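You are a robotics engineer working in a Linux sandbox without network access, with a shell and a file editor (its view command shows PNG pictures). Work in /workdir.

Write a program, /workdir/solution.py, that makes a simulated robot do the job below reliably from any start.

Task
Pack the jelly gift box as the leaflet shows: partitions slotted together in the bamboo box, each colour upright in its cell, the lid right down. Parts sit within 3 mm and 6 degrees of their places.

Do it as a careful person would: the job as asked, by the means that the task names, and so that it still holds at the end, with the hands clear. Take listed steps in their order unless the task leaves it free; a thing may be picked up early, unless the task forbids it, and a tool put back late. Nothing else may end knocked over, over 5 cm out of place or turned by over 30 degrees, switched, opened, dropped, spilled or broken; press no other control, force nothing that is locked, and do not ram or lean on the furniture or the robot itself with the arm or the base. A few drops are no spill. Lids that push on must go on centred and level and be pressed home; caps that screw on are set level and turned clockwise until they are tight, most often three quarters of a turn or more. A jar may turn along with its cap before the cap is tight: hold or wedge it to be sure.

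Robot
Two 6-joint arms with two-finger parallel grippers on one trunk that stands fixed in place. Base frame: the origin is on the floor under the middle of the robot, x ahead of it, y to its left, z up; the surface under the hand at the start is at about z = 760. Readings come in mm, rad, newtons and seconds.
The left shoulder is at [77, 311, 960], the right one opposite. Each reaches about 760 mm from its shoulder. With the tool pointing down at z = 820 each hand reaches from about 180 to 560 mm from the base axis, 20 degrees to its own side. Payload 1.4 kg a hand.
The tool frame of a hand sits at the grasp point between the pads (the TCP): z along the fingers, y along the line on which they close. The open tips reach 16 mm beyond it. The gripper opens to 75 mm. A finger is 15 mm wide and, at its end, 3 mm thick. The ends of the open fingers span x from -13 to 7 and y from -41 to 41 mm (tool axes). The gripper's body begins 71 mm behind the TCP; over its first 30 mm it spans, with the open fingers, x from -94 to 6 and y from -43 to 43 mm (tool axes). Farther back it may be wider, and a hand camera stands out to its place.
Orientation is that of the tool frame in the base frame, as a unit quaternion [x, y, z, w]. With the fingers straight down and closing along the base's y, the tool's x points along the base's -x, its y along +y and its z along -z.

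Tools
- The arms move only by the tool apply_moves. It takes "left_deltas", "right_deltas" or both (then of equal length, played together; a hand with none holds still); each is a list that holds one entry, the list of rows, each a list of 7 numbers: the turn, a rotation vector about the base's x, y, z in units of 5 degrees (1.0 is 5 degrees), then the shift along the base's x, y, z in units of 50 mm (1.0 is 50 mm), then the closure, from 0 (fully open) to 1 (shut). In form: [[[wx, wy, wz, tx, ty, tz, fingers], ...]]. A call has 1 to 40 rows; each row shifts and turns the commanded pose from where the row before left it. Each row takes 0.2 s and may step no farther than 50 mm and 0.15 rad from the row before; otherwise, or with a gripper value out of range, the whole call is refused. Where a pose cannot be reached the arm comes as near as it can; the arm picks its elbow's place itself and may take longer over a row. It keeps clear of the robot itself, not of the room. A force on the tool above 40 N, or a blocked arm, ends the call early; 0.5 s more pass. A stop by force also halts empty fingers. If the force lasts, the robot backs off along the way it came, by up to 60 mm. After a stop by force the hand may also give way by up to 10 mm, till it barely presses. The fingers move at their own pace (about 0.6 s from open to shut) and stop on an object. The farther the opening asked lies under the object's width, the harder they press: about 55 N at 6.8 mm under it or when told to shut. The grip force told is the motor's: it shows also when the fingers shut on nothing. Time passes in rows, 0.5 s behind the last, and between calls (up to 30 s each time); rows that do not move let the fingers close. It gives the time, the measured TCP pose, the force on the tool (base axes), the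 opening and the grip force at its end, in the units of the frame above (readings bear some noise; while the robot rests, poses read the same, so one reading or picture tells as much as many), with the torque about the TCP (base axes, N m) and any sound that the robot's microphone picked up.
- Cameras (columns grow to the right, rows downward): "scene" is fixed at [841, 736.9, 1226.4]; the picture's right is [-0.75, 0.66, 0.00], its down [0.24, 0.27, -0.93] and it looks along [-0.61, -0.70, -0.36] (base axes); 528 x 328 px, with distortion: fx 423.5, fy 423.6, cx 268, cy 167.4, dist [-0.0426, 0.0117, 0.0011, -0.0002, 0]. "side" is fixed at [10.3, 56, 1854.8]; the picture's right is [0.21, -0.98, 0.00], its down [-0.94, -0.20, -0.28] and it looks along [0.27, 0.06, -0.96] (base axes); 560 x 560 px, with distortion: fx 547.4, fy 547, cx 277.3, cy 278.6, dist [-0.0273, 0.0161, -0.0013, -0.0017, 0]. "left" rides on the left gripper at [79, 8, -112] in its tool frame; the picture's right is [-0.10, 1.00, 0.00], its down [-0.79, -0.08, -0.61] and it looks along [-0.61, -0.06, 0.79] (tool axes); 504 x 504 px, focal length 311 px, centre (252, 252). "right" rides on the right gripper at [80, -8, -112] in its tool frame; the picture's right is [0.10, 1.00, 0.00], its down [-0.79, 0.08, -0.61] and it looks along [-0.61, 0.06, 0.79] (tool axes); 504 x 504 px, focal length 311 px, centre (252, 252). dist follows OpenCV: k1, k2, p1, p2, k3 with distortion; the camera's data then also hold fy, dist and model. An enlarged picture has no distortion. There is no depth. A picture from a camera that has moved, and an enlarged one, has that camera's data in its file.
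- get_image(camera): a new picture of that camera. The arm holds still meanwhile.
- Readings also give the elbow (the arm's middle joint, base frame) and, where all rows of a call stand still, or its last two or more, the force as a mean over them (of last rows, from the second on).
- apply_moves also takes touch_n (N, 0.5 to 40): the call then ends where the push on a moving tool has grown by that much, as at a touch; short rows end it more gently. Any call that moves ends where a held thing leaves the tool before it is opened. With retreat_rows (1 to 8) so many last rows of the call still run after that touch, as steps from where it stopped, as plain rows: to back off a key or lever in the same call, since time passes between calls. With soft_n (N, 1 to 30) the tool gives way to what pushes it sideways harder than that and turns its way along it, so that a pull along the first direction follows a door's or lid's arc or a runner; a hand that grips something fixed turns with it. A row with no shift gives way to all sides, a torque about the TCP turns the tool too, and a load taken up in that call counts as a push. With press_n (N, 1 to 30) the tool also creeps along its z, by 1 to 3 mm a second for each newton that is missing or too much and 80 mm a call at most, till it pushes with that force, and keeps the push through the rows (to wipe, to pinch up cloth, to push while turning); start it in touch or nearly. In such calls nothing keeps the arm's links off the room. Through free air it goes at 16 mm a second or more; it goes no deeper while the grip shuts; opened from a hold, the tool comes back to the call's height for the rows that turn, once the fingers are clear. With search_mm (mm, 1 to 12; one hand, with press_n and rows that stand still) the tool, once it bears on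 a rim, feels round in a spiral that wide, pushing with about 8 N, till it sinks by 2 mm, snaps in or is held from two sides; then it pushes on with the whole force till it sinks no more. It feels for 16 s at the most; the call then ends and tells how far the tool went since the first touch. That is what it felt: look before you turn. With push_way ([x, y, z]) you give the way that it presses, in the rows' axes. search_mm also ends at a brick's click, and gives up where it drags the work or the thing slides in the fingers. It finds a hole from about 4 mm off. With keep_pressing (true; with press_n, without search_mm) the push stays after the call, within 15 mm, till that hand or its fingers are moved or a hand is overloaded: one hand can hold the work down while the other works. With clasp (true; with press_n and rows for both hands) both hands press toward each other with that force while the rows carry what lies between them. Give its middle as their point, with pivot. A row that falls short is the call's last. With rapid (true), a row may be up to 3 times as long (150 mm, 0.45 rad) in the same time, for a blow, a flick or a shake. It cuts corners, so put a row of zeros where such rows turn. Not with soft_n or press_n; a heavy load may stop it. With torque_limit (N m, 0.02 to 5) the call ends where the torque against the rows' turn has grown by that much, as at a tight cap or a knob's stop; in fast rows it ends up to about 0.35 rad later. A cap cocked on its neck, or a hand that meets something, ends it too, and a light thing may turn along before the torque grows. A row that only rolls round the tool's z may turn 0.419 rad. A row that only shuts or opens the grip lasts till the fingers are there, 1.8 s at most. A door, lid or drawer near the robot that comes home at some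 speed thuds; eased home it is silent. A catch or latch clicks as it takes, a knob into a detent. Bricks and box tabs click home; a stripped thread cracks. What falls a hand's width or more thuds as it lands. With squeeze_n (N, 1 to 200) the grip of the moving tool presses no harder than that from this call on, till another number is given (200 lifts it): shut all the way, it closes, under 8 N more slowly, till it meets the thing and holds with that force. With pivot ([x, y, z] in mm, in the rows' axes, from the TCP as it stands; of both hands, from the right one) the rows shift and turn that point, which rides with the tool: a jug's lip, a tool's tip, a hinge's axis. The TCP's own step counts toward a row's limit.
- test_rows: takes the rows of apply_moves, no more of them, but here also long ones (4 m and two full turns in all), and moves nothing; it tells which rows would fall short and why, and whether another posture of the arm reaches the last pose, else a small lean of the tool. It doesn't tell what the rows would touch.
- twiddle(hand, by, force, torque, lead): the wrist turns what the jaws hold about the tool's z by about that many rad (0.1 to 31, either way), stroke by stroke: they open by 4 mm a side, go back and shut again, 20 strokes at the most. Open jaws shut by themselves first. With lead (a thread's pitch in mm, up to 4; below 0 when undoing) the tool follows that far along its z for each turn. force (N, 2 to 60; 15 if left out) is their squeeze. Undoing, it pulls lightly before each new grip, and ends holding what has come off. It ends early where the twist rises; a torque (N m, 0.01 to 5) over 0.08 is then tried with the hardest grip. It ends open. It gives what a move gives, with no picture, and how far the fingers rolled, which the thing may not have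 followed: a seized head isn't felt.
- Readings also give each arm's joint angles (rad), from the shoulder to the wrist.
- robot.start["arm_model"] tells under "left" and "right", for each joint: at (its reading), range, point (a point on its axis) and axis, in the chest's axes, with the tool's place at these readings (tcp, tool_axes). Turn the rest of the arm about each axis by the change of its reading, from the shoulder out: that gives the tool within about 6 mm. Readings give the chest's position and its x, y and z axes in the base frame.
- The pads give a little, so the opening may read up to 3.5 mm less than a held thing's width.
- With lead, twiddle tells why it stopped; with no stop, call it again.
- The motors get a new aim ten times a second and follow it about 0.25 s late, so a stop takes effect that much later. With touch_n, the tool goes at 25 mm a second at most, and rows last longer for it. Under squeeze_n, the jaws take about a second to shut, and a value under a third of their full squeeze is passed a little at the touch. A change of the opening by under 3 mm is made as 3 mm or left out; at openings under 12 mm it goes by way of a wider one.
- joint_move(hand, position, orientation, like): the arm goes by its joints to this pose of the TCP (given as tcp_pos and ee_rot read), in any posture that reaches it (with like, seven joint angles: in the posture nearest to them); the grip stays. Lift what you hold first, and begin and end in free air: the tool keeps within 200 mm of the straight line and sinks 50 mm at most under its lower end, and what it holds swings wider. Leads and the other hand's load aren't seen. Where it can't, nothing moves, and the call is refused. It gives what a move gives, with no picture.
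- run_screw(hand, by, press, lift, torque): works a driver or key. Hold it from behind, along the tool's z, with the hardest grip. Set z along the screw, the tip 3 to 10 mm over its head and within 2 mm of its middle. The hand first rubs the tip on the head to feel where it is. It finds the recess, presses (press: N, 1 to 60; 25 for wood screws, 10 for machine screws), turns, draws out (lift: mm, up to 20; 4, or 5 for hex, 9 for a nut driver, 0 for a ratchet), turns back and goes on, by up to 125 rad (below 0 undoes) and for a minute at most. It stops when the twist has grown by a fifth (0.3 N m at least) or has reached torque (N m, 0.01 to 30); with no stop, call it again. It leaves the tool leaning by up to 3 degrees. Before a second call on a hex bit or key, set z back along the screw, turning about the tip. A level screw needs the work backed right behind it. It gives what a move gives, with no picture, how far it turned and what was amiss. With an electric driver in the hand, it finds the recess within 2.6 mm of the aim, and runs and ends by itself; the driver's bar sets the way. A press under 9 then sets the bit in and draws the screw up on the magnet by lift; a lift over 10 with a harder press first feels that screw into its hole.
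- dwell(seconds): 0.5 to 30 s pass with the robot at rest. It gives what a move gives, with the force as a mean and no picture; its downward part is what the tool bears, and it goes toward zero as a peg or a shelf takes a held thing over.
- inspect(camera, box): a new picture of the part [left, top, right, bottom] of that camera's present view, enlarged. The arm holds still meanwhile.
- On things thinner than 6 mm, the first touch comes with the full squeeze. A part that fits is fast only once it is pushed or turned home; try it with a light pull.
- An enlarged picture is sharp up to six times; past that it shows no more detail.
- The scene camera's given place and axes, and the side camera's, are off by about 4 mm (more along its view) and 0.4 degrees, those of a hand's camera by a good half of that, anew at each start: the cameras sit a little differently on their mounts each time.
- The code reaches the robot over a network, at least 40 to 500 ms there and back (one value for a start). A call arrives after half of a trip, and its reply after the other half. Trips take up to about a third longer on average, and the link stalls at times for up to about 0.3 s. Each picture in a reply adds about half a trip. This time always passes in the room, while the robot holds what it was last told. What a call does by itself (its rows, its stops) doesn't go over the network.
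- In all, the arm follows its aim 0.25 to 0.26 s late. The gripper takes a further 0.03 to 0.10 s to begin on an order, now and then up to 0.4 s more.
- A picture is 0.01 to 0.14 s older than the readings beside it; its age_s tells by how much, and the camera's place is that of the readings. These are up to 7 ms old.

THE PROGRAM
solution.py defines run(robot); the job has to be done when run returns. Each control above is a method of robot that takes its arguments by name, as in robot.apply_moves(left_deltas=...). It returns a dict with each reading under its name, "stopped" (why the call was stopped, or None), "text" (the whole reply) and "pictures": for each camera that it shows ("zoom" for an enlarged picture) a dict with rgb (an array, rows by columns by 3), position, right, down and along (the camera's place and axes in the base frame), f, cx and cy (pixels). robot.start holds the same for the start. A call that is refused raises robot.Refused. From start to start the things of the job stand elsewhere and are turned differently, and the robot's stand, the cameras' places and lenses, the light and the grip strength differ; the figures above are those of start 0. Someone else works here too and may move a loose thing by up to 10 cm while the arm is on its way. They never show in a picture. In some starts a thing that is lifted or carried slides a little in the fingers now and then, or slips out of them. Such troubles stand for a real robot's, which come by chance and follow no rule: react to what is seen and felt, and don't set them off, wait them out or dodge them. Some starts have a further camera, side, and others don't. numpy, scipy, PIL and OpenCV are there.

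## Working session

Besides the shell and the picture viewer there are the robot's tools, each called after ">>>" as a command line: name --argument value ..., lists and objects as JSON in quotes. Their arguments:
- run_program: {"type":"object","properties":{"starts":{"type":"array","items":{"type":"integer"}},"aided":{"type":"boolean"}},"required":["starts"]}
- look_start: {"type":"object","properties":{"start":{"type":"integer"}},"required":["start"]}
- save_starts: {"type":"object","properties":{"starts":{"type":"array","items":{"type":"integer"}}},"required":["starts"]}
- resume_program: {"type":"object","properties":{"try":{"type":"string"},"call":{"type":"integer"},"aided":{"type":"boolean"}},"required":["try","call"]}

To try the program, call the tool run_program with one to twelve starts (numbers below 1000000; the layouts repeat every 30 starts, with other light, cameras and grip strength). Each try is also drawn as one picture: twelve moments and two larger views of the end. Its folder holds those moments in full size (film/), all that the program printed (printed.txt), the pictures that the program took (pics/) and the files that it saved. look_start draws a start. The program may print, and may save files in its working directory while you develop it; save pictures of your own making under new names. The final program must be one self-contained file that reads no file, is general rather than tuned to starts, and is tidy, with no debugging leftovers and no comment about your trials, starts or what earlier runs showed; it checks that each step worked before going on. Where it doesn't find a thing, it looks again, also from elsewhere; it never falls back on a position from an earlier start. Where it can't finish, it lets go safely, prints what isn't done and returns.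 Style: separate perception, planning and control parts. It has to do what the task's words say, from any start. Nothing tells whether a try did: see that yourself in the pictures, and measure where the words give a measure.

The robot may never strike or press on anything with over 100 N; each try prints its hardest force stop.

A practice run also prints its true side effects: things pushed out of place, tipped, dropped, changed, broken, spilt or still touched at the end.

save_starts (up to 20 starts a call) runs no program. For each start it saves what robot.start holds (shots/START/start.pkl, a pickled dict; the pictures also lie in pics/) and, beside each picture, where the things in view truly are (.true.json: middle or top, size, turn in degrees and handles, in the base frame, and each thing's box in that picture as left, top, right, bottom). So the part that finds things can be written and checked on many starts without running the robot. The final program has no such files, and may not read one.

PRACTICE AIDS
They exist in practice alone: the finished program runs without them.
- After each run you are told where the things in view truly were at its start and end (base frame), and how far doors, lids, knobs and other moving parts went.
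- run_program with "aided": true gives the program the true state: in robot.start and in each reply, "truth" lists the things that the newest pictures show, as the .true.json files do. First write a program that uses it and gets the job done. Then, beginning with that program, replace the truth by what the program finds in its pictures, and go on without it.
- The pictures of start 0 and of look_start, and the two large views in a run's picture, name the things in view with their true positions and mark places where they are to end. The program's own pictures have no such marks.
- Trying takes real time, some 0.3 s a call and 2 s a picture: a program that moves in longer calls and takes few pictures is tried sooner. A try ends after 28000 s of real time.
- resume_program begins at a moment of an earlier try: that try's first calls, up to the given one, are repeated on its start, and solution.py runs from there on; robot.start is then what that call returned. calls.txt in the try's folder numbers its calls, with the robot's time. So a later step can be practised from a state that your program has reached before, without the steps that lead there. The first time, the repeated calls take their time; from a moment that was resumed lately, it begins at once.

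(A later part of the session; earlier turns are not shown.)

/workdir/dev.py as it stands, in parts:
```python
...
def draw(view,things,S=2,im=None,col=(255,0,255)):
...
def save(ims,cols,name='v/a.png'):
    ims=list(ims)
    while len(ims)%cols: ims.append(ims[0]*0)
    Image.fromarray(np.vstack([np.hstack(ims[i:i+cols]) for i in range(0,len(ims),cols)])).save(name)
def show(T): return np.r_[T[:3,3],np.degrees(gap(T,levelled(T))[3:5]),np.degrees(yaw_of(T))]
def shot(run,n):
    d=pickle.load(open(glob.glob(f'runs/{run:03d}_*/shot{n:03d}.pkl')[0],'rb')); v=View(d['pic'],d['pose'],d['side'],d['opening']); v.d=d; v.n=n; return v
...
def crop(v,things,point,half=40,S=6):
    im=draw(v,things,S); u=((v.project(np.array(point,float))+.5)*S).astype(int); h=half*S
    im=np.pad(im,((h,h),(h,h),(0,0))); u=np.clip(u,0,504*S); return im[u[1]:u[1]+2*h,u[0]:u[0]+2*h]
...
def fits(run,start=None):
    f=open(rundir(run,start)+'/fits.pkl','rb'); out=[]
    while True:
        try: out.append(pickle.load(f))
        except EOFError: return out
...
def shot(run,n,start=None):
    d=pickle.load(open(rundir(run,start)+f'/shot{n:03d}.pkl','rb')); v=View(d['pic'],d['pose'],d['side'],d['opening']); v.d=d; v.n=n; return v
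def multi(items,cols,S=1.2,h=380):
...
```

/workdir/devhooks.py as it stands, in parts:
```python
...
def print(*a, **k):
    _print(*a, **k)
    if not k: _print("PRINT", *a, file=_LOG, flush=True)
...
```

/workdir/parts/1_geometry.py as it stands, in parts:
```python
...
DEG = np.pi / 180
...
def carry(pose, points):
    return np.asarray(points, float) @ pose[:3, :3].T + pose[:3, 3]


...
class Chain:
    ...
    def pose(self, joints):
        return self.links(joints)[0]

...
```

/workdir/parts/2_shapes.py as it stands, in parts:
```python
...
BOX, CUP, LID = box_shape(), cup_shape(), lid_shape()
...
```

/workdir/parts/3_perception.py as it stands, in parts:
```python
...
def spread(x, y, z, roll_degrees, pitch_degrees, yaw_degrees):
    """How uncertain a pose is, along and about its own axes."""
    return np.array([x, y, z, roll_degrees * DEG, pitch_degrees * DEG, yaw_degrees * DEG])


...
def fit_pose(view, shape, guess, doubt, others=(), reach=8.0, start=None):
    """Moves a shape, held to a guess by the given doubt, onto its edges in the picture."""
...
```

```bash
cd /workdir && grep -vE "d(2[5-9]|3|4)" v/s1.txt | awk '{print $1,$2,$3,$4,$5,$0}' | cut -d' ' -f6- | sed -E 's/\[ *-?[0-9.]+ +-?[0-9.]+ +-?[0-9.]+ *\] sup/sup/' | awk '$1==1||$1==2||$1==7||$1==18||$1==3||$1==4' | head -130
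```

```text
1 14 LONG d219 z766 sup 0.86 edge 1.00 n84 [0.75 0.72] [137. 124.  96.] -0.35
1 14 SHORT d238 z766 sup 0.78 edge 1.00 n50 [0.56 0.76] [178. 161. 127.] -0.34
1 14 SHORT d227 z766 sup 0.85 edge 1.00 n50 [0.7  0.77] [184. 166. 131.] -0.34
1 14 SHORT d211 z766 sup 0.51 edge 0.91 n32 [0.1] [190. 170. 133.] -0.35
1 15 LONG d180 z799 sup 0.91 edge 1.00 n22 [0.83] [0. 0. 0.] 0.00
1 16 LONG d180 z842 sup 0.95 edge 1.00 n22 [0.91] [0. 0. 0.] 0.00
1 17 LONG d180 z796 sup 0.94 edge 1.00 n22 [0.89] [0. 0. 0.] 0.00
1 18 LONG d228 z766 sup 1.00 edge 1.00 n84 [1.  0.5] [219. 200. 156.] -0.34
1 20 SHORT d191 z766 sup 0.87 edge 1.00 n50 [0.78 0.74] [172. 155. 120.] -0.36
1 21 SHORT d145 z798 sup 0.91 edge 1.00 n26 [0.81] [212. 191. 150.] -0.35
1 22 SHORT d145 z841 sup 0.90 edge 1.00 n26 [0.81] [147. 132. 100.] -0.38
1 23 SHORT d145 z797 sup 0.97 edge 1.00 n26 [0.93] [147. 132.  98.] -0.40
1 24 SHORT d225 z766 sup 1.00 edge 1.00 n50 [0.83 0.77] [238. 219. 172.] -0.32
1 26 SHORT d189 z766 sup 0.85 edge 1.00 n49 [0.76 0.7 ] [176. 157. 122.] -0.36
1 27 SHORT d146 z799 sup 0.90 edge 1.00 n26 [0.8] [224. 202. 158.] -0.35
1 28 SHORT d146 z841 sup 0.97 edge 0.96 n25 [0.99] [147. 133. 100.] -0.38
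1 29 SHORT d146 z796 sup 0.98 edge 1.00 n26 [0.96] [129. 116.  88.] -0.38
1 30 SHORT d227 z765 sup 1.00 edge 1.00 n50 [0.97 0.76] [235. 216. 171.] -0.32
1 40 SHORT d186 z766 sup 0.77 edge 0.88 n44 [0.81 0.65] [206. 187. 145.] -0.35
1 41 SHORT d146 z799 sup 0.89 edge 1.00 n26 [0.78] [247. 225. 177.] -0.33
1 42 SHORT d146 z844 sup 0.94 edge 1.00 n26 [0.88] [169. 151. 116.] -0.37
1 43 SHORT d146 z795 sup 0.99 edge 1.00 n26 [0.99] [158. 141. 108.] -0.37
1 44 SHORT d229 z765 sup 1.00 edge 1.00 n50 [1.   0.73] [234. 214. 169.] -0.32
2 13 LONG d522 z766 sup 0.67 edge 0.53 n41 [0.81] [224. 214. 197.] -0.13
2 14 LONG d216 z767 sup 0.64 edge 1.00 n84 [0.28 0.81] [175. 161. 133.] -0.27
2 15 LONG d524 z766 sup 0.65 edge 0.51 n37 [0.78] [221. 211. 194.] -0.13
2 16 LONG d219 z767 sup 0.55 edge 1.00 n84 [0.1  0.87] [173. 158. 129.] -0.29
2 18 LONG d218 z767 sup 0.57 edge 1.00 n84 [0.08 0.87] [173. 157. 130.] -0.28
2 19 LONG d525 z766 sup 0.66 edge 0.51 n39 [0.8] [224. 214. 197.] -0.13
2 21 LONG d523 z766 sup 0.65 edge 0.51 n38 [0.79] [213. 204. 188.] -0.12
2 22 LONG d218 z767 sup 0.63 edge 1.00 n84 [0.25 0.87] [179. 165. 135.] -0.28
2 23 LONG d523 z766 sup 0.65 edge 0.51 n38 [0.79] [235. 224. 207.] -0.13
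2 24 LONG d218 z767 sup 0.56 edge 1.00 n84 [0.13 0.88] [178. 164. 135.] -0.27
2 26 LONG d218 z767 sup 0.56 edge 1.00 n84 [0.12 0.87] [177. 163. 133.] -0.28
2 27 LONG d525 z766 sup 0.65 edge 0.52 n39 [0.78] [232. 222. 205.] -0.12
2 28 LONG d218 z767 sup 0.51 edge 1.00 n83 [0.01 0.87] [157. 145. 119.] -0.28
3 14 LONG d217 z766 sup 0.81 edge 0.99 n67 [0.62 0.84] [215. 202. 167.] -0.25
3 14 SHORT d243 z766 sup 0.77 edge 1.00 n50 [0.88 0.55] [255. 254. 230.] -0.10
3 14 SHORT d229 z766 sup 0.94 edge 0.98 n48 [0.9] [255. 254. 225.] -0.12
3 14 SHORT d220 z766 sup 0.96 edge 1.00 n24 [0.91] [255. 254. 225.] -0.12
3 15 LONG d180 z797 sup 0.96 edge 1.00 n26 [0.92] [0. 0. 0.] 0.00
3 16 LONG d180 z840 sup 0.94 edge 1.00 n25 [0.89] [0. 0. 0.] 0.00
3 17 LONG d180 z797 sup 0.96 edge 1.00 n25 [0.92] [0. 0. 0.] 0.00
3 18 LONG d180 z797 sup 0.96 edge 1.00 n25 [0.91] [0. 0. 0.] 0.00
3 19 LONG d235 z766 sup 1.00 edge 1.00 n84 [0.62 0.08] [247. 237. 205.] -0.18
3 21 SHORT d169 z766 sup 0.83 edge 1.00 n50 [0.67 0.93] [205. 194. 160.] -0.25
3 22 SHORT d136 z798 sup 0.92 edge 0.93 n14 [0.9] [199. 186. 154.] -0.26
3 23 SHORT d136 z843 sup 0.78 edge 1.00 n15 [0.55] [168. 157. 130.] -0.25
3 24 SHORT d136 z798 sup 0.98 edge 1.00 n15 [0.96] [165. 152. 126.] -0.27
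3 25 SHORT d136 z795 sup 0.98 edge 1.00 n15 [0.96] [172. 160. 131.] -0.27
3 26 SHORT d224 z766 sup 1.00 edge 1.00 n50 [0.64 0.8 ] [255. 254. 235.] -0.08
3 28 SHORT d175 z766 sup 0.84 edge 0.98 n49 [0.71 0.91] [239. 224. 186.] -0.25
3 29 SHORT d137 z799 sup 0.97 edge 1.00 n18 [0.93] [229. 216. 180.] -0.24
3 30 SHORT d137 z844 sup 0.99 edge 1.00 n18 [0.97] [175. 164. 136.] -0.25
3 31 SHORT d137 z796 sup 0.97 edge 1.00 n18 [0.94] [205. 192. 160.] -0.24
3 32 SHORT d137 z795 sup 0.97 edge 1.00 n18 [0.95] [209. 196. 163.] -0.25
3 33 SHORT d216 z771 sup 1.00 edge 1.00 n50 [0.59 0.57] [255. 254. 240.] -0.06
3 35 SHORT d183 z766 sup 0.92 edge 1.00 n46 [0.85 0.89] [230. 216. 179.] -0.25
3 36 SHORT d139 z800 sup 0.95 edge 1.00 n21 [0.89] [245. 233. 197.] -0.22
3 37 SHORT d139 z844 sup 0.98 edge 1.00 n21 [0.97] [205. 193. 159.] -0.25
3 38 SHORT d139 z802 sup 0.97 edge 1.00 n21 [0.95] [216. 203. 168.] -0.25
3 39 SHORT d139 z795 sup 0.98 edge 1.00 n21 [0.96] [214. 199. 165.] -0.26
3 40 SHORT d139 z794 sup 0.98 edge 1.00 n21 [0.96] [220. 204. 172.] -0.24
3 41 SHORT d223 z764 sup 1.00 edge 1.00 n50 [0.84 0.7 ] [255. 255. 246.] -0.04
4 14 LONG d213 z767 sup 0.50 edge 1.00 n84 [0.   0.87] [152. 136. 106.] -0.36
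4 16 LONG d215 z766 sup 0.50 edge 1.00 n84 [0.   0.83] [146. 130. 101.] -0.36
4 18 LONG d213 z766 sup 0.50 edge 1.00 n84 [0.   0.87] [149. 133. 103.] -0.36
4 20 LONG d214 z766 sup 0.50 edge 1.00 n84 [0.   0.85] [147. 131. 101.] -0.37
4 22 LONG d213 z767 sup 0.50 edge 1.00 n84 [0.   0.85] [154. 138. 108.] -0.36
4 24 LONG d214 z766 sup 0.50 edge 1.00 n84 [0.   0.86] [154. 138. 107.] -0.35
4 26 LONG d214 z766 sup 0.50 edge 1.00 n84 [0.   0.85] [156. 140. 109.] -0.35
4 28 LONG d214 z766 sup 0.50 edge 1.00 n84 [0.   0.85] [160. 143. 112.] -0.36
7 29 LONG d215 z766 sup 0.79 edge 0.92 n77 [0.72 0.66] [182. 159. 124.] -0.37
7 29 SHORT d241 z766 sup 0.76 edge 1.00 n50 [0.52 0.75] [249. 224. 179.] -0.33
7 29 SHORT d227 z766 sup 0.76 edge 0.98 n46 [0.53] [241. 214. 173.] -0.33
7 29 SHORT d218 z766 sup 0.81 edge 1.00 n26 [0.62] [243. 217. 170.] -0.35
7 30 LONG d172 z799 sup 0.84 edge 1.00 n25 [0.69] [0. 0. 0.] 0.00
7 31 LONG d172 z842 sup 0.86 edge 0.96 n24 [0.77] [0. 0. 0.] 0.00
7 32 LONG d172 z796 sup 0.82 edge 1.00 n25 [0.65] [0. 0. 0.] 0.00
7 33 LONG d173 z795 sup 0.82 edge 1.00 n25 [0.64] [0. 0. 0.] 0.00
7 34 LONG d219 z766 sup 1.00 edge 1.00 n84 [0.94 0.91] [242. 217. 174.] -0.33
7 36 SHORT d179 z767 sup 0.74 edge 0.94 n44 [0.62 0.54] [201. 176. 136.] -0.39
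7 37 SHORT d137 z800 sup 0.81 edge 1.00 n26 [0.62] [236. 208. 163.] -0.37
7 38 SHORT d137 z845 sup 0.63 edge 0.88 n23 [0.37] [178. 154. 117.] -0.41
7 38 SHORT d137 z845 sup 0.63 edge 0.88 n23 [0.36] [177. 156. 118.] -0.40
7 39 SHORT d137 z852 sup 0.72 edge 0.88 n23 [0.55] [162. 142. 108.] -0.40
7 41 SHORT d137 z841 sup 0.69 edge 0.77 n20 [0.61] [168. 148. 111.] -0.41
7 42 SHORT d137 z798 sup 0.84 edge 1.00 n26 [0.68] [164. 144. 108.] -0.41
7 43 SHORT d137 z797 sup 0.82 edge 1.00 n26 [0.65] [171. 151. 114.] -0.40
7 44 SHORT d216 z766 sup 1.00 edge 1.00 n50 [0.9  0.66] [255. 234. 184.] -0.32
7 46 SHORT d181 z766 sup 0.80 edge 1.00 n43 [0.6] [203. 178. 140.] -0.37
7 47 SHORT d139 z799 sup 0.83 edge 1.00 n26 [0.67] [243. 214. 169.] -0.36
7 48 SHORT d139 z843 sup 0.75 edge 0.96 n25 [0.53] [153. 135. 100.] -0.42
7 49 SHORT d139 z798 sup 0.80 edge 1.00 n26 [0.6] [153. 136. 102.] -0.40
7 50 SHORT d139 z797 sup 0.74 edge 1.00 n26 [0.47] [157. 138. 105.] -0.40
7 51 SHORT d139 z794 sup 0.80 edge 1.00 n26 [0.6] [160. 141. 108.] -0.39
7 52 SHORT d219 z765 sup 1.00 edge 1.00 n50 [0.86 0.62] [239. 213. 169.] -0.34
7 54 SHORT d182 z767 sup 0.82 edge 0.96 n48 [0.78 0.68] [205. 181. 143.] -0.36
7 55 SHORT d142 z799 sup 0.79 edge 1.00 n26 [0.59] [254. 227. 178.] -0.35
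7 56 SHORT d142 z844 sup 0.74 edge 0.96 n25 [0.51] [174. 152. 116.] -0.40
7 57 SHORT d142 z796 sup 0.86 edge 1.00 n26 [0.71] [183. 161. 122.] -0.40
7 58 SHORT d142 z795 sup 0.75 edge 1.00 n26 [0.5] [173. 152. 116.] -0.40
7 59 SHORT d221 z765 sup 1.00 edge 1.00 n50 [0.89 0.68] [238. 212. 168.] -0.34
18 29 LONG d217 z766 sup 0.59 edge 0.93 n78 [0.26 0.87] [153. 137. 111.] -0.32
18 31 LONG d217 z766 sup 0.52 edge 0.93 n64 [0.11 0.87] [150. 134. 107.] -0.33
18 33 LONG d218 z766 sup 0.52 edge 0.98 n54 [0.06 0.89] [139. 124.  98.] -0.35
18 35 LONG d218 z766 sup 0.54 edge 0.99 n66 [0.08 0.89] [158. 141. 113.] -0.34
18 37 LONG d218 z766 sup 0.60 edge 0.98 n62 [0.21 0.88] [156. 140. 111.] -0.33
18 39 LONG d218 z766 sup 0.50 edge 0.97 n73 [0.03 0.83] [163. 146. 118.] -0.32
18 41 LONG d217 z766 sup 0.54 edge 0.98 n79 [0.11 0.85] [157. 141. 113.] -0.33
18 43 LONG d218 z766 sup 0.53 edge 1.00 n64 [0.06 0.86] [149. 134. 107.] -0.33
```

```bash
cd /workdir && cat > s2.py <<'EOF'
from dev import *
ims=[]
for st,n in [(1,93),(19,70),(16,56),(3,50),(3,51),(3,52),(3,54),(7,70)]:
    v=shot(22,n,st); F=[f for f in fits(22,st) if f[0]==n and f[1]=='CUP']
    if not F: continue
    f=F[0]; print(st,n,show(f[2]),f[4],f[5])
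    ims.append(crop(v,[],carry(f[3],[0,0,28]),half=56,S=3))
save(ims,4)
EOF
python s2.py
```

```text
1 93 [262.38 230.22 762.48   0.03   0.01 -18.62] 0.6 36
19 70 [245.7  331.94 763.36  -0.    -0.03 -15.22] 0.38333333333333336 23
16 56 [ 425.99 -222.77  818.71    0.29    0.03  -55.24] 0.3611111111111111 13
3 50 [370.21 261.2  761.27   0.02   0.07  -6.94] 1.0 60
3 51 [373.62 259.33 794.61   0.24  -0.58  -7.18] 1.0 36
3 52 [465.5  -92.69 819.67  -0.34  -0.27 -44.78] 1.0 36
3 54 [460.48 -90.98 766.41  -0.15   0.18 -43.94] 0.9722222222222222 35
7 70 [406.86 -62.97 764.83   0.05   0.03 -46.25] 1.0 38
```

View /workdir/v/a.png

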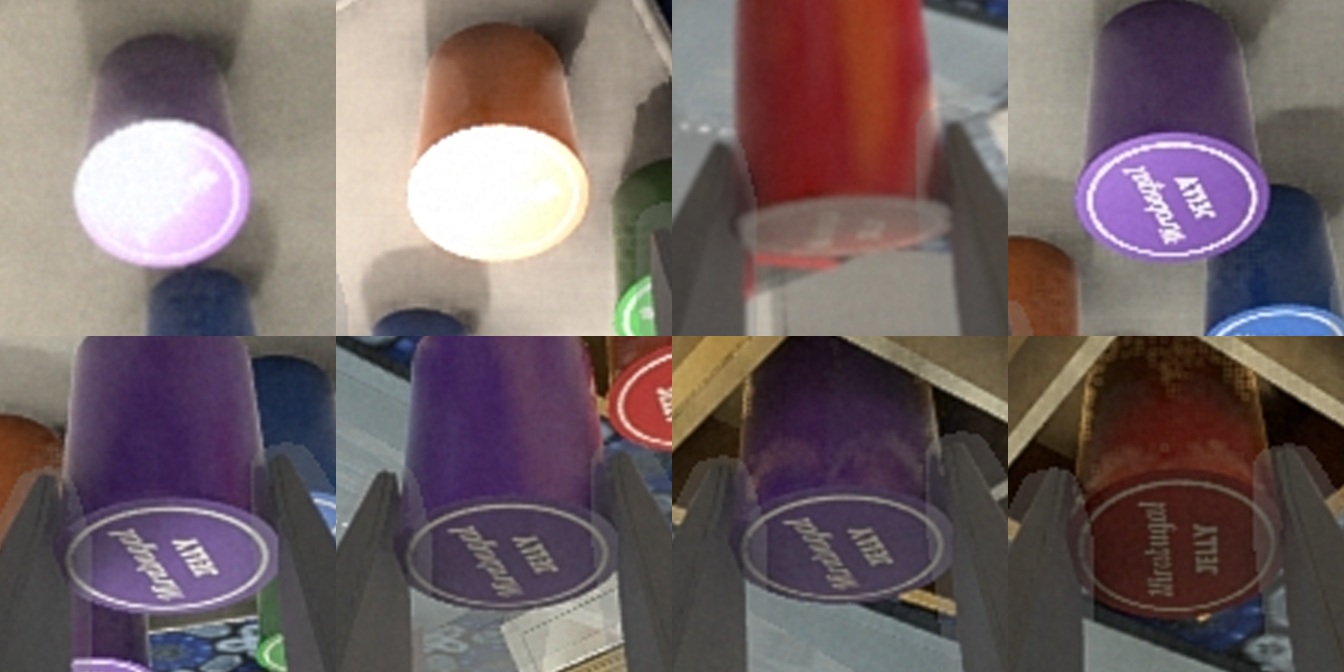

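```bash
cd /workdir && for s in 3 5 6 7 8; do echo "start $s"; grep -E "LID|lid" runs/022_start$s/log.txt | cut -c1-150; done; python - <<'EOF'
from dev import *
multi([(22,7,126),(22,7,127),(22,7,128),(22,7,129),(22,7,139),(22,5,141)],3,S=1.1)
EOF
```

```text
start 3
===== lid 0
    #117 LID [ 513.1 -280.5  763.2    0.     1.1  -91.1] 0.91 74 err [-22.3 -13.5  -2.3] yaw -90.0 tilt 0
    #118 LID [ 513.4 -280.   763.2   -0.2    1.5  -91.2] 1.00 72 err [-21.7 -12.8  -2.3] yaw -90.0 tilt 0
    #119 LID [ 511.3 -278.1  787.8   -0.1    1.7  -91.2] 1.00 68 err [-21.7 -13.1  -0.7] yaw -90.0 tilt 1
    #120 LID [482.6  -9.  814.4  -0.4   0.3 -86.4] 0.87 59 err [-10.2  -7.8   1.9] yaw -85.0 tilt 1
    #121 LID [487.4  -8.  794.8   0.2   0.  -86.7] 0.88 60 err [-10.6  -8.1   2.3] yaw -85.0 tilt 1
    #122 LID [487.   -7.8 796.4   0.1  -0.  -86.5] 0.90 61 err [-11.   -7.8   1.9] yaw -85.0 tilt 1
    #123 LID [487.6  -6.9 768.3  -0.5   0.1 -86.7] 0.74 63 err [-10.3  -7.6   3.8] yaw -85.0 tilt 0
start 5
===== lid 0
    #137 LID [ 626.  -425.9  765.5    0.5   -0.2 -172.8] 0.86 65 err [13.9 -0.2  0. ] yaw -173.0 tilt 0
    #138 LID [ 625.3 -425.6  764.4    0.2   -0.5    7.2] 0.76 59 err [13.   0.3 -1.1] yaw -173.0 tilt 0
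    #139 LID [ 619.3 -423.8  785.4    0.1    1.5    7.1] 0.66 40 err [14.1  1.1 -0.1] yaw -173.0 tilt 2
    #140 LID [ 402.7 -101.3  818.1   -0.5    0.8   90.3] 0.66 40 err [ 8.1  2.  -1.4] yaw -90.0 tilt 1
    #141 LID [404.6 -98.2 794.2   0.5   0.1  91. ] 0.62 38 err [ 7.6  1.5 -1.3] yaw -89.0 tilt 0
    #141 LID [404.6 -98.5 794.2   0.1   0.2  91.2] 0.62 38 err [ 7.7  1.5 -1.3] yaw -89.0 tilt 0
PRINT Trying again: the lid is not seen in the hand
===== lid 1
    #142 LID [404.4 -96.3 820.2   0.    0.   90.7] 0.64 39 err [ 8.4  2.7 -1.3] yaw -90.0 tilt 0
    #142 LID [404.4 -96.5 820.2  -0.3   0.1  90.7] 0.64 39 err [ 8.4  2.7 -1.3] yaw -90.0 tilt 0
PRINT Trying again: the lid is not seen in the hand
===== lid 2
    #143 LID [403.5 -96.9 820.1   0.1  -0.2  90.7] 0.66 40 err [ 8.3  2.  -1.4] yaw -90.0 tilt 0
    #144 LID [404.4 -97.8 794.5   0.2   0.1  90.6] 0.62 38 err [ 7.5  2.1 -2. ] yaw -90.0 tilt 0
    #144 LID [404.4 -98.1 794.5  -0.3   0.2  90.7] 0.64 39 err [ 7.5  2.  -2. ] yaw -90.0 tilt 0
PRINT Trying again: the lid is not seen in the hand
===== lid 3
    #145 LID [404.5 -97.4 820.8   0.   -0.1  90.6] 0.66 40 err [ 8.5  2.5 -1.7] yaw -90.0 tilt 0
    #146 LID [404.9 -97.8 793.9   0.3  -0.   91.1] 0.64 39 err [ 7.9  2.  -1.6] yaw -89.0 tilt 0
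    #146 LID [404.9 -98.1 793.9  -0.1   0.1  91.4] 0.64 39 err [ 8.   2.  -1.6] yaw -89.0 tilt 0
PRINT Trying again: the lid is not seen in the hand
===== lid 4
    #147 LID [404.7 -97.6 819.9   0.1   0.1  90.7] 0.66 40 err [ 7.8  2.4 -1.6] yaw -89.0 tilt 0
    #148 LID [406.  -96.9 795.    0.5  -0.3  90.7] 0.64 39 err [ 7.8  1.8 -1.5] yaw -89.0 tilt 1
    #148 LID [406.  -97.2 795.    0.1  -0.2  90.9] 0.64 39 err [ 7.9  1.8 -1.5] yaw -89.0 tilt 1
PRINT Trying again: the lid is not seen in the hand
===== lid 5
    #149 LID [404.  -97.4 820.1   0.    0.4  90.8] 0.66 40 err [ 8.2  1.6 -1.4] yaw -89.0 tilt 1
    #150 LID [404.4 -98.  794.2   0.1   0.1  90.9] 0.66 40 err [ 7.5  1.9 -1.3] yaw -89.0 tilt 0
    #151 LID [403.  -97.7 793.9   0.3  -0.1  90.8] 0.66 40 err [ 8.   2.1 -1.6] yaw -89.0 tilt 0
    #152 LID [405.5 -97.6 765.4   0.2   0.3 -89.3] 0.85 70 err [8.7 1.2 0.9] yaw -89.0 tilt 0
start 6
===== lid 0
    #121 LID [ 578.6 -225.6  764.7   -0.2    0.7  -90.1] 0.97 74 err [-1.9 -0.4 -0.9] yaw -91.0 tilt 0
    #122 LID [ 577.9 -226.   765.1   -0.3    0.5  -90.4] 1.00 58 err [-2.8 -0.8 -0.4] yaw -91.0 tilt 0
    #123 LID [ 576.6 -225.5  793.8   -0.6    1.   -90.3] 1.00 67 err [-1.9 -0.2  0.3] yaw -91.0 tilt 1
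    #124 LID [416.4  50.4 817.   -0.1   0.3 -90.1] 0.90 60 err [-3.4  0.4  0.5] yaw -90.0 tilt 0
    #125 LID [420.1  50.7 795.6   0.2   0.2 -90. ] 0.87 58 err [-4.8  0.6  1.1] yaw -90.0 tilt 0
    #126 LID [419.8  50.6 766.3   0.7   0.2 -89.8] 0.80 66 err [-4.1  1.2  1.8] yaw -90.0 tilt 0
start 7
===== lid 0
    #126 LID [ 551.2 -232.2  764.2   -0.3    1.5  -92. ] 0.75 58 err [15.1 20.  -1.4] yaw 85.0 tilt 0
    #127 LID [ 551.2 -234.4  764.2    0.4    1.5  -92.2] 0.26 22 err [15.  17.4 -1.3] yaw 85.0 tilt 0
PRINT Trying again: the lid is not where it was
===== lid 1
    #129 LID [ 549.2 -230.3  763.5   -0.6    1.3  -91.8] 0.73 54 err [12.9 22.  -2. ] yaw 85.0 tilt 0
    #130 LID [ 548.5 -233.7  763.6   -0.6    1.3  -91.9] 0.29 24 err [12.2 18.6 -1.9] yaw 85.0 tilt 0
PRINT Trying again: the lid is not where it was
===== lid 2
    #132 LID [ 551.1 -230.1  763.3   -0.5    1.7  -91.7] 0.77 57 err [15.1 22.2 -2.3] yaw 85.0 tilt 0
    #133 LID [ 553.2 -230.1  763.4   -0.4    1.1  -92.2] 1.00 51 err [16.9 22.1 -2.1] yaw 85.0 tilt 0
    #134 LID [ 550.7 -229.7  788.4   -0.8    2.7  -92.1] 0.87 59 err [18.3 21.8 -2.1] yaw 85.0 tilt 1
    #135 LID [373.   16.9 814.9  -0.4  -0.1 -88.2] 0.68 46 err [ 9.  18.1  0.4] yaw 89.0 tilt 1
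    #136 LID [381.3  15.  793.7   0.1  -0.1 -88.5] 0.74 50 err [ 8.3 18.9  0.2] yaw 89.0 tilt 1
    #137 LID [378.1  16.  793.6   0.1  -0.4 -88.3] 0.62 43 err [ 7.8 19.   0.1] yaw 89.0 tilt 1
    #137 LID [378.8  16.1 792.9   0.1  -0.7 -88.4] 0.67 46 err [ 8.4 19.  -0.6] yaw 89.0 tilt 1
    #138 LID [378.8  15.  795.6   0.1   0.  -88. ] 0.70 48 err [ 7.9 18.9 -0.9] yaw 89.0 tilt 0
    #139 LID [380.1  14.  766.3  -0.6  -0.1 -88.6] 0.63 54 err [ 9.1 18.4  1.8] yaw 89.0 tilt 0
PRINT Trying again: the lid is not in the box
===== lid 3
PRINT Trying again: no lid was found within reach
===== lid 4
PRINT Trying again: no lid was found within reach
===== lid 5
PRINT Trying again: no lid was found within reach
===== lid 6
PRINT Trying again: no lid was found within reach
===== lid 7
PRINT Trying again: no lid was found within reach
PRINT Stopped: the lid could not be packed
start 8
===== lid 0
    #131 LID [ 490.9 -216.5  763.8   -0.3    1.   -88.9] 0.88 71 err [ 8.5  3.6 -1.7] yaw -90.0 tilt 0
    #132 LID [ 490.8 -215.5  764.1   -0.3    0.8  -89. ] 0.92 77 err [ 8.3  4.7 -1.4] yaw -90.0 tilt 0
    #133 LID [ 491.  -214.8  792.5   -0.5    1.1  -88.9] 1.00 77 err [ 8.6  4.5 -1. ] yaw -90.0 tilt 0
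    #134 LID [387.5  53.7 816.7  -0.5   0.4 -89.5] 0.87 67 err [5.7 5.  0.2] yaw -91.0 tilt 1
    #135 LID [388.7  53.1 794.3   0.1   0.1 -89.5] 0.90 69 err [4.7 5.1 0.8] yaw -91.0 tilt 1
    #136 LID [389.6  53.6 766.6  -0.6  -0.1 -89.7] 0.82 72 err [4.5 4.  2.1] yaw -91.0 tilt 0
```

View /workdir/v/a.png

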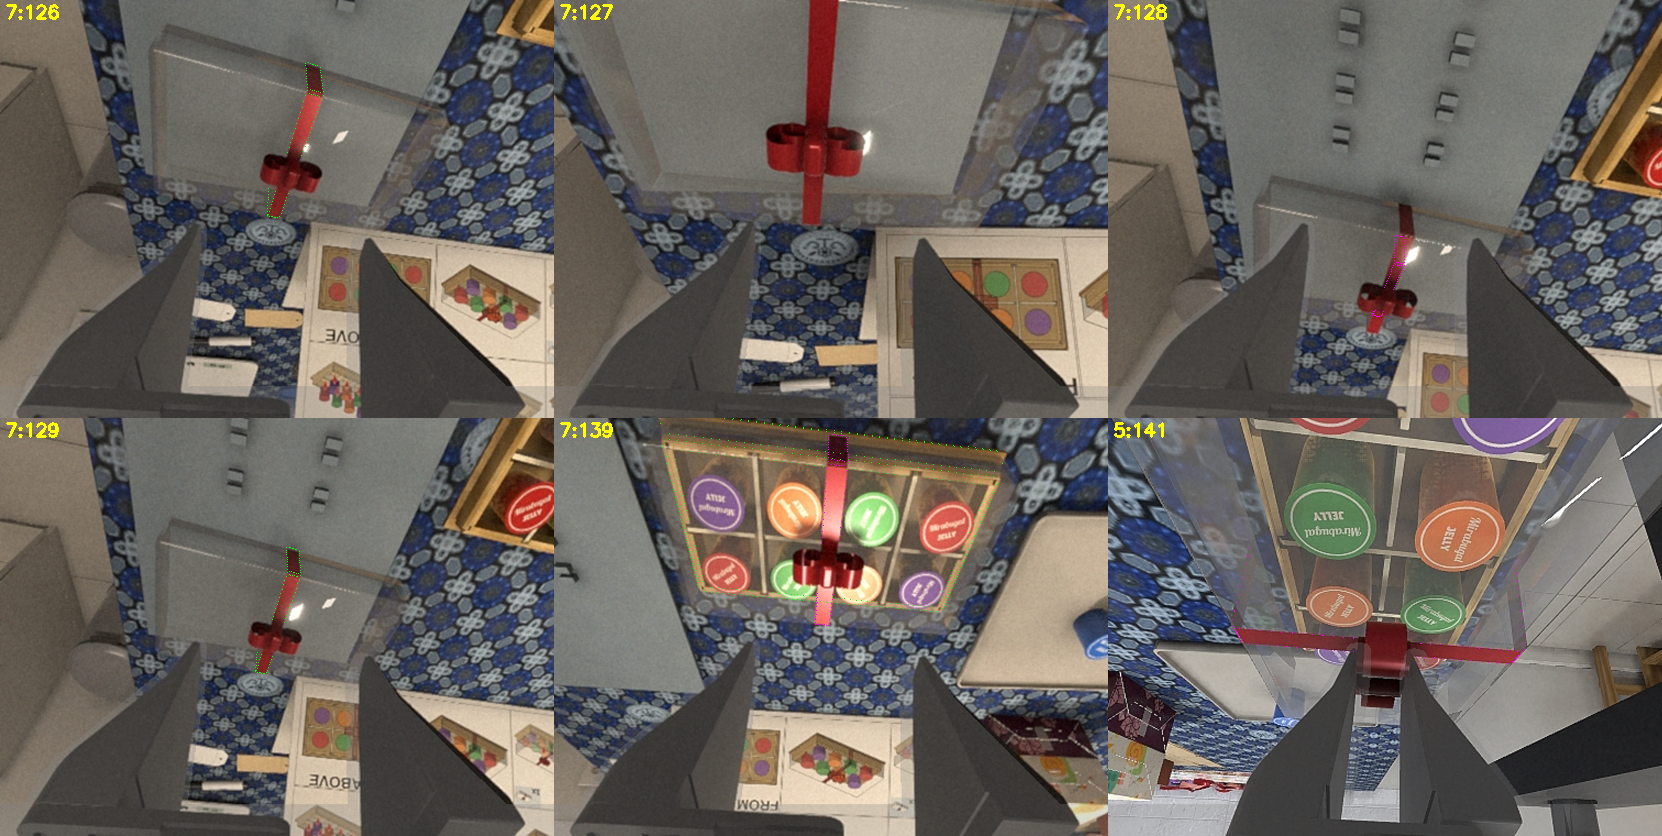

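```bash
cd /workdir && python - <<'EOF'
from dev import *
ims=[]
for n in (127,130,133):
    v=shot(22,n,7); f=[f for f in fits(22,7) if f[0]==n][0]
    print(n,show(f[3]),show(f[2]),f[4], show(v.pose), [ (t['centre'],t['yaw']) for t in v.d['truth'] if 'lid' in t['name']], show(v.d['tool']))
    im=draw(v,[(LID,f[3])],3,col=(255,255,0)); draw(v,[(LID,f[2])],3,im,(0,255,0)); ims.append(im[:840,550:1050])
    for r in (12,20,30):
        g=fit_pose(v,LID,f[3],spread(3,3,2,1.5,1.5,1),(),r); print('  ',r,show(g.pose),g.support)
save(ims,3)
EOF
```

```text
127 [ 551.21 -232.19  764.15   -0.3     1.46  -92.03] [ 551.18 -234.4   764.17    0.38    1.48  -92.17] 0.25882352941176473 [ 455.05 -225.9   970.93   -8.08  135.     93.17] [([537.0, -252.0, 799.0], 85.0)] [ 545.88 -221.73  870.1   179.02   -6.87  177.82]
   12 [ 551.18 -234.4   764.17    0.38    1.48  -92.17] 0.25882352941176473
   20 [ 550.96 -234.41  764.18    0.38    1.47  -92.19] 0.25882352941176473
   30 [ 551.01 -234.42  764.17    0.37    1.47  -92.2 ] 0.25882352941176473
130 [ 549.18 -230.35  763.54   -0.55    1.27  -91.81] [ 548.48 -233.73  763.6    -0.6     1.25  -91.93] 0.2891566265060241 [ 454.87 -221.56  973.63   -8.64  133.91   93.35] [([537.0, -252.0, 799.0], 85.0)] [ 547.56 -217.69  874.49  178.62   -6.15  178.06]
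   12 [ 548.48 -233.73  763.6    -0.6     1.25  -91.93] 0.2891566265060241
   20 [ 548.55 -233.73  763.6    -0.6     1.26  -91.92] 0.2891566265060241
   30 [ 548.34 -233.67  763.58   -0.63    1.25  -91.85] 0.2962962962962963
133 [ 551.08 -230.08  763.26   -0.46    1.69  -91.69] [ 553.19 -230.13  763.37   -0.4     1.15  -92.17] 1.0 [ 453.37 -219.5   968.11   -7.96  127.83   93.18] [([537.0, -252.0, 799.0], 85.0)] [ 556.06 -214.98  879.41  178.32   -6.46  177.94]
   12 [ 553.19 -230.13  763.37   -0.4     1.15  -92.17] 1.0
   20 [ 553.18 -230.13  763.38   -0.4     1.15  -92.18] 1.0
   30 [ 553.17 -230.13  763.37   -0.4     1.14  -92.17] 1.0
```

View /workdir/v/a.png

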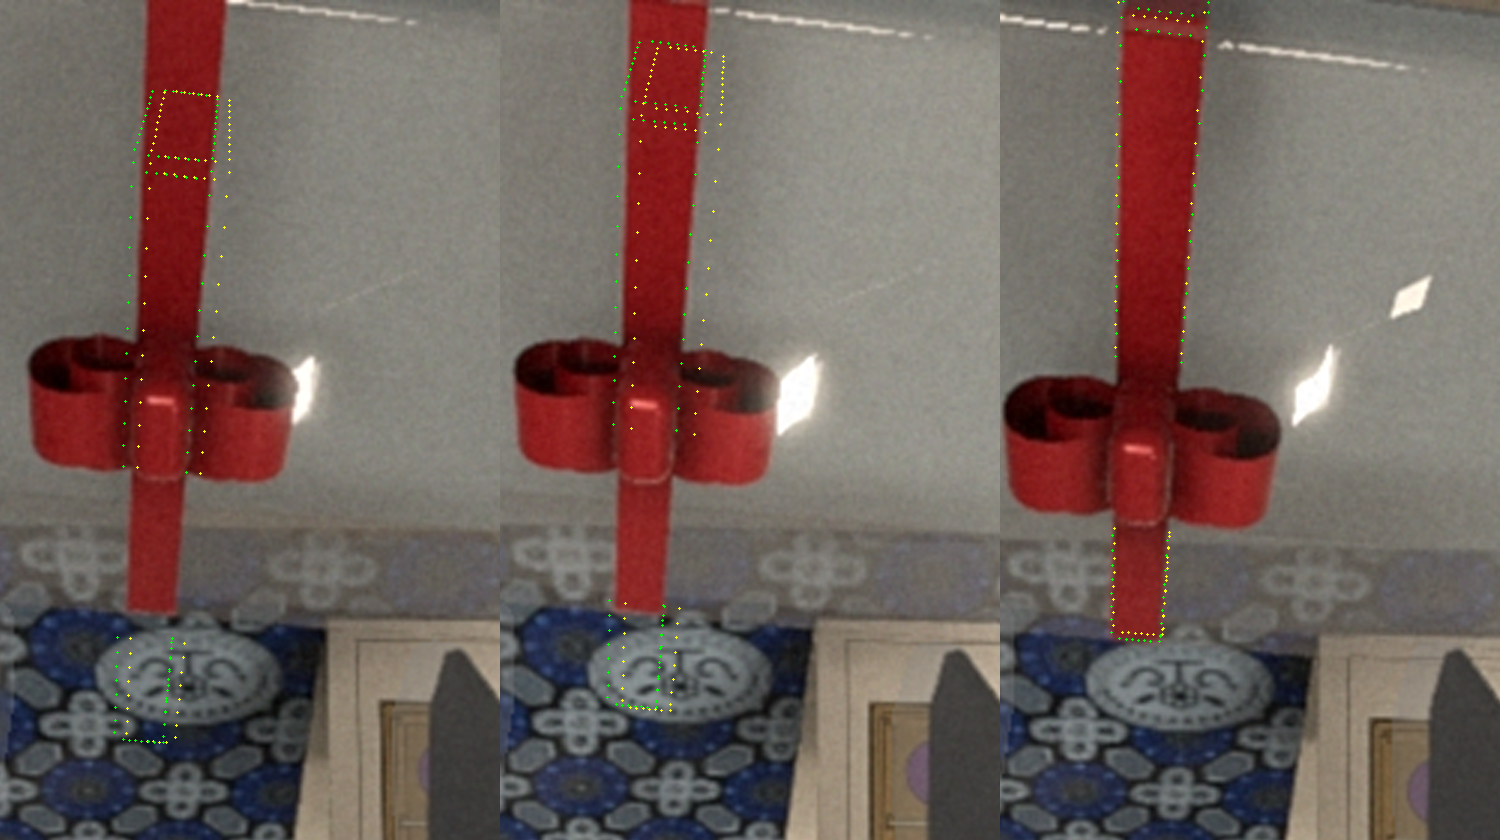

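```bash
cd /workdir && python - <<'EOF'
from dev import *
for n in (38,39,40,41,126,127,129,130,132,133,134):
    v=shot(22,n,7); p=v.d['pic']
    print(n,v.d['time'],'raw',np.array(p['position']),np.array(p['along'])*100,'age',p.get('age_s'),'| mine',v.pose[:3,3],v.pose[:3,2]*100)
print(v.d['errors'][:6]/DEG)
print([k for k in p if k!='rgb'])
EOF
grep -n -B3 -A8 "#127 \|#39 " runs/022_start7/log.txt | cut -c1-170; head -5 runs/022_start7/calls.txt
```

```text
38 None raw [305.6  36.5 980.6] [ 66.52   4.06 -74.56] age 0.033 | mine [303.12  57.01 971.04] [ 69.67   7.72 -71.32]
39 None raw [303.5  34.9 984.4] [ 68.56   5.69 -72.58] age 0.049 | mine [301.36  55.62 975.48] [ 71.56   9.32 -69.23]
40 None raw [ 287.5 -109.1 1083.8] [ 45.18  50.34 -73.66] age 0.029 | mine [ 286.69  -87.68 1073.07] [ 48.37  54.44 -68.53]
41 None raw [303.2  35.2 975.5] [ 67.33   4.89 -73.78] age 0.049 | mine [300.86  55.78 966.21] [ 70.42   8.54 -70.49]
126 None raw [ 374.4 -290.9 1067.8] [ 73.1   14.55 -66.67] age 0.042 | mine [ 387.8  -274.25 1058.27] [ 77.61  15.63 -61.09]
127 None raw [ 444.7 -244.8  982.8] [ 65.27   1.33 -75.76] age 0.037 | mine [ 455.05 -225.9   970.93] [ 70.38   2.38 -71.  ]
129 None raw [ 337.3 -287.1 1087.1] [ 67.59  15.07 -72.14] age 0.044 | mine [ 350.05 -271.39 1076.95] [ 72.51  16.13 -66.95]
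130 None raw [ 444.5 -240.6  985.3] [ 66.67   1.06 -74.53] age 0.05 | mine [ 454.87 -221.56  973.63] [ 71.69   2.2  -69.68]
132 None raw [ 339.6 -287.6 1076.3] [ 64.93  15.29 -74.5 ] age 0.05 | mine [ 351.99 -271.87 1065.69] [ 70.03  16.28 -69.5 ]
133 None raw [ 442.  -238.7  978.3] [ 74.22   1.34 -67.01] age 0.028 | mine [ 453.37 -219.5   968.11] [ 78.68   2.65 -61.66]
134 None raw [ 435.4 -251.5  954. ] [ 72.66   0.53 -68.7 ] age 0.051 | mine [ 447.05 -232.82  943.49] [ 77.3    1.71 -63.42]
[ 1.93  0.61 -0.42 -4.17 -0.78  2.64]
['position', 'right', 'down', 'along', 'f', 'cx', 'cy', 'age_s']
81-    #38 SHORT [376.5  68.2 845.1  -0.4   5.    1.7] 0.63 23 err [ 1.5 13.3 -5.9] yaw 179.0 tilt 4
82-PRINT Trying again: the short partition is not seen in the hand
83-===== short partition 1
84:    #39 SHORT [377.8  69.8 852.1   1.1   3.8   1.6] 0.72 23 err [22.5 34.6 20. ] yaw 179.0 tilt 6
85-held moved [ 0.7  0.  -0.1 -0.  -0.   0. ]
86:    #39 BOX [376.6  23.6 758.5   0.1   0.1 -87.8] 0.14 24 err [ 8.6 27.6 -1. ] yaw -91.0 tilt 0
87-    #40 BOX [375.9  14.5 759.9  -0.2   0.4 -88.4] 0.97 190 err [ 8.  18.5  0.4] yaw -91.0 tilt 0
88-PRINT Trying again: the box was not where it had been
89-===== short partition 2
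90-    #41 SHORT [375.2  68.3 841.3   0.2   4.7   1.8] 0.69 20 err [ 9.1 20.3  4.3] yaw 179.0 tilt 5
91-held moved [-0.1 -0.  -0.1 -0.  -0.  -0. ]
92-    #41 BOX [379.1  17.  760.5   0.1   0.  -88.4] 1.00 134 err [11.1 21.   1. ] yaw -91.0 tilt 0
93-line up 13.3 [-1.  -0.5 75.7  0.2  4.7  0.2]
94-stroke 0.7 [-0.3  0.1 -1.   0.6  1.4 -5.4]
--
475-seated 1.2 0.0 [-1.1 -0.4 -0.   0.  -0.  -0. ]
476-===== lid 0
477-    #126 LID [ 551.2 -232.2  764.2   -0.3    1.5  -92. ] 0.75 58 err [15.1 20.  -1.4] yaw 85.0 tilt 0
478:    #127 LID [ 551.2 -234.4  764.2    0.4    1.5  -92.2] 0.26 22 err [15.  17.4 -1.3] yaw 85.0 tilt 0
479-PRINT Trying again: the lid is not where it was
480-===== lid 1
481-    #129 LID [ 549.2 -230.3  763.5   -0.6    1.3  -91.8] 0.73 54 err [12.9 22.  -2. ] yaw 85.0 tilt 0
482-    #130 LID [ 548.5 -233.7  763.6   -0.6    1.3  -91.9] 0.29 24 err [12.2 18.6 -1.9] yaw 85.0 tilt 0
483-PRINT Trying again: the lid is not where it was
484-===== lid 2
485-    #132 LID [ 551.1 -230.1  763.3   -0.5    1.7  -91.7] 0.77 57 err [15.1 22.2 -2.3] yaw 85.0 tilt 0
486-    #133 LID [ 553.2 -230.1  763.4   -0.4    1.1  -92.2] 1.00 51 err [16.9 22.1 -2.1] yaw 85.0 tilt 0
1 1.6 s apply_moves
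2 4.2 s apply_moves
3 4.3 s get_image
4 9.3 s apply_moves
5 9.4 s get_image
```

```bash
cd /workdir && grep -n get_image runs/022_start7/calls.txt | sed -n '39,41p;127,128p;131p;134p'; n=$(grep get_image runs/022_start7/calls.txt | sed -n 128p | cut -d' ' -f1); sed -n "$((n-4)),$((n+14))p" runs/022_start7/calls.txt; n=$(grep get_image runs/022_start7/calls.txt | sed -n 40p | cut -d' ' -f1); sed -n "$((n-5)),$((n+1))p" runs/022_start7/calls.txt
cat > solution.py <<'EOF'
import numpy as np
np.set_printoptions(precision=3,suppress=True,linewidth=200)
def p(tag,r):
    print(tag,r.get("time_s"),np.array(r["right_tcp_pos"]),np.array(r["right_joint angles"]),r["right_contact_force"],r["right_moment"],r["right_elbow"])
def run(robot):
    print(robot.start["text"][:600])
    p("start",robot.start)
    for i in range(3):
        r=robot.get_image(camera="right"); q=r["pictures"]["right"]
        print(q["position"],q["along"],q["age_s"])
        p("dwell",robot.dwell(seconds=0.5))
EOF
```

```text
116:116 259.1 s get_image
119:119 263.0 s get_image
121:121 266.2 s get_image
409:409 750.3 s get_image
412:412 754.7 s get_image
421:421 768.2 s get_image
430:430 781.3 s get_image
408 750.1 s apply_moves
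409 750.3 s get_image
410 752.4 s apply_moves
411 754.6 s apply_moves
412 754.7 s get_image
413 756.8 s apply_moves
414 757.8 s apply_moves
415 761.0 s apply_moves
416 761.0 s get_image
417 763.6 s apply_moves
418 763.7 s get_image
419 765.7 s apply_moves
420 768.1 s apply_moves
421 768.2 s get_image
422 770.3 s apply_moves
423 771.3 s apply_moves
424 774.2 s apply_moves
425 774.3 s get_image
426 777.0 s apply_moves
114 253.1 s get_image
115 259.1 s apply_moves
116 259.1 s get_image
117 261.3 s apply_moves
118 262.9 s apply_moves
119 263.0 s get_image
120 266.1 s apply_moves
```

>>> resume_program --try "022_start7" --call 118 --aided true

```text
start 7: the program ran to its end; ended at 267 s after 6 calls; force stops 0; side effects: jb short1 is still touched; picture: runs/023_start7/film.png
truly, at the start (base frame, mm): bamboo box middle [500.0, 0.0, 773.0], turned -90.0 degrees; jelly cup middle [370.0, 327.0, 783.0], turned -86.0 degrees; jelly cup middle [374.0, 260.0, 783.0], turned -46.0 degrees; jelly cup middle [370.0, 188.0, 783.0], turned 159.0 degrees; jelly cup middle [437.0, 331.0, 783.0], turned 34.0 degrees; jelly cup middle [460.0, 201.0, 783.0], turned -110.0 degrees; jelly cup middle [504.0, 336.0, 783.0], turned 154.0 degrees; jelly cup middle [508.0, 269.0, 783.0], turned -166.0 degrees; jelly cup middle [526.0, 216.0, 783.0], turned 13.0 degrees; long partition middle [428.0, -270.0, 777.0], turned -90.0 degrees; short partition middle [326.0, -270.0, 777.0], turned -90.0 degrees; short partition middle [360.0, -270.0, 777.0], turned -90.0 degrees; short partition middle [394.0, -270.0, 777.0], turned -90.0 degrees; clear lid middle [537.0, -252.0, 799.0], turned 85.0 degrees; partition board middle [455.0, -270.0, 767.0], turned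 -90.0 degrees; blue jelly cup middle [441.0, 264.0, 783.0], turned 74.0 degrees
truly, at the end (base frame, mm): bamboo box middle [368.0, -4.0, 773.0], turned -91.0 degrees; jelly cup middle [370.0, 327.0, 783.0], turned -86.0 degrees; jelly cup middle [374.0, 260.0, 783.0], turned -46.0 degrees; jelly cup middle [370.0, 188.0, 783.0], turned 159.0 degrees; jelly cup middle [437.0, 331.0, 783.0], turned 34.0 degrees; jelly cup middle [460.0, 201.0, 783.0], turned -110.0 degrees; jelly cup middle [504.0, 336.0, 783.0], turned 154.0 degrees; jelly cup middle [508.0, 269.0, 783.0], turned -166.0 degrees; jelly cup middle [526.0, 216.0, 783.0], turned 13.0 degrees; long partition middle [368.0, -4.0, 776.0], turned -91.0 degrees; short partition middle [326.0, -270.0, 777.0], turned -90.0 degrees; short partition middle [369.0, 49.0, 859.0], turned 179.0 degrees; short partition middle [394.0, -270.0, 777.0], turned -90.0 degrees; clear lid middle [537.0, -252.0, 799.0], turned 85.0 degrees; blue jelly cup middle [441.0, 264.0, 783.0], turned 74.0 degrees; jelly tray middle [441.0, 264.0, 766.0], turned -86.0 degrees
time_s: 262.9
left_tcp_pos: [288.8, 386.7, 950.9]
left_ee_rot: [0.102, 0.993, -0.002, 0.059]
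left_contact_force: [1.5, -0.8, -1.1]
left_moment: [-0.05, -0.02, 0.01]
left_gripper_width: 75.0
left_finger_force: 0.1
left_joint angles: [-0.309, -0.052, 0.0, 1.977, 1.11, 1.52, -0.511]
left_elbow: [66.0, 301.9, 1224.0]
right_tcp_pos: [394.4, 43.2, 881.2]
right_ee_rot: [-0.021, 0.998, -0.018, 0.054]
right_contact_force: [-11.4, -11.6, -3.2]
right_moment: [0.09, -0.04, 0.02]
right_gripper_width: 2.0
right_finger_force: 53.2
right_joint angles: [0.771, 1.045, 0.0, 0.639, 1.403, 1.67, 0.726]
right_elbow
start 262.9 [394.4  43.2 881.2] [0.771 1.045 0.    0.639 1.403 1.67  0.726] [-11.4, -11.6, -3.2] [0.09, -0.04, 0.02] [237.9, -127.2, 1092.9]
[303.6  34.9 984.3] [ 0.686  0.058 -0.725] 0.029
dwell 264.1 [393.6  42.2 881.9] [0.771 1.044 0.    0.637 1.41  1.67  0.726] [-9.9, -9.7, -3.4] [0.07, 0.02, 0.0] [237.9, -127.2, 1092.9]
[303.5  35.  985.2] [ 0.687  0.058 -0.725] 0.021
dwell 265.3 [393.6  42.3 881.9] [0.771 1.044 0.    0.635 1.41  1.67  0.726] [-10.6, -10.7, -2.8] [0.04, 0.02, 0.02] [237.9, -127.2, 1092.9]
[303.5  35.1 985.2] [ 0.687  0.058 -0.725] 0.026
dwell 266.6 [393.7  42.4 881.9] [0.771 1.044 0.    0.635 1.41  1.67  0.726] [-9.5, -10.9, -3.2] [0.09, -0.02, 0.01] [237.9, -127.2, 1092.9]
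```

```bash
cd /workdir && ls runs/023_start7/pics | head; python - <<'EOF'
from dev import *
import glob
fs=sorted(glob.glob('runs/023_start7/pics/*right.png')); print(fs)
ims=[np.array(Image.open(f).convert('RGB')) for f in fs[-3:]]
ims=[shot(22,n,7).rgb.astype(np.uint8) for n in (38,39,41)]+ims
save([i[:380] for i in ims],3)
EOF
```

```text
146_right.json
146_right.png
148_right.json
148_right.png
150_right.json
150_right.png
['runs/023_start7/pics/146_right.png', 'runs/023_start7/pics/148_right.png', 'runs/023_start7/pics/150_right.png']
```

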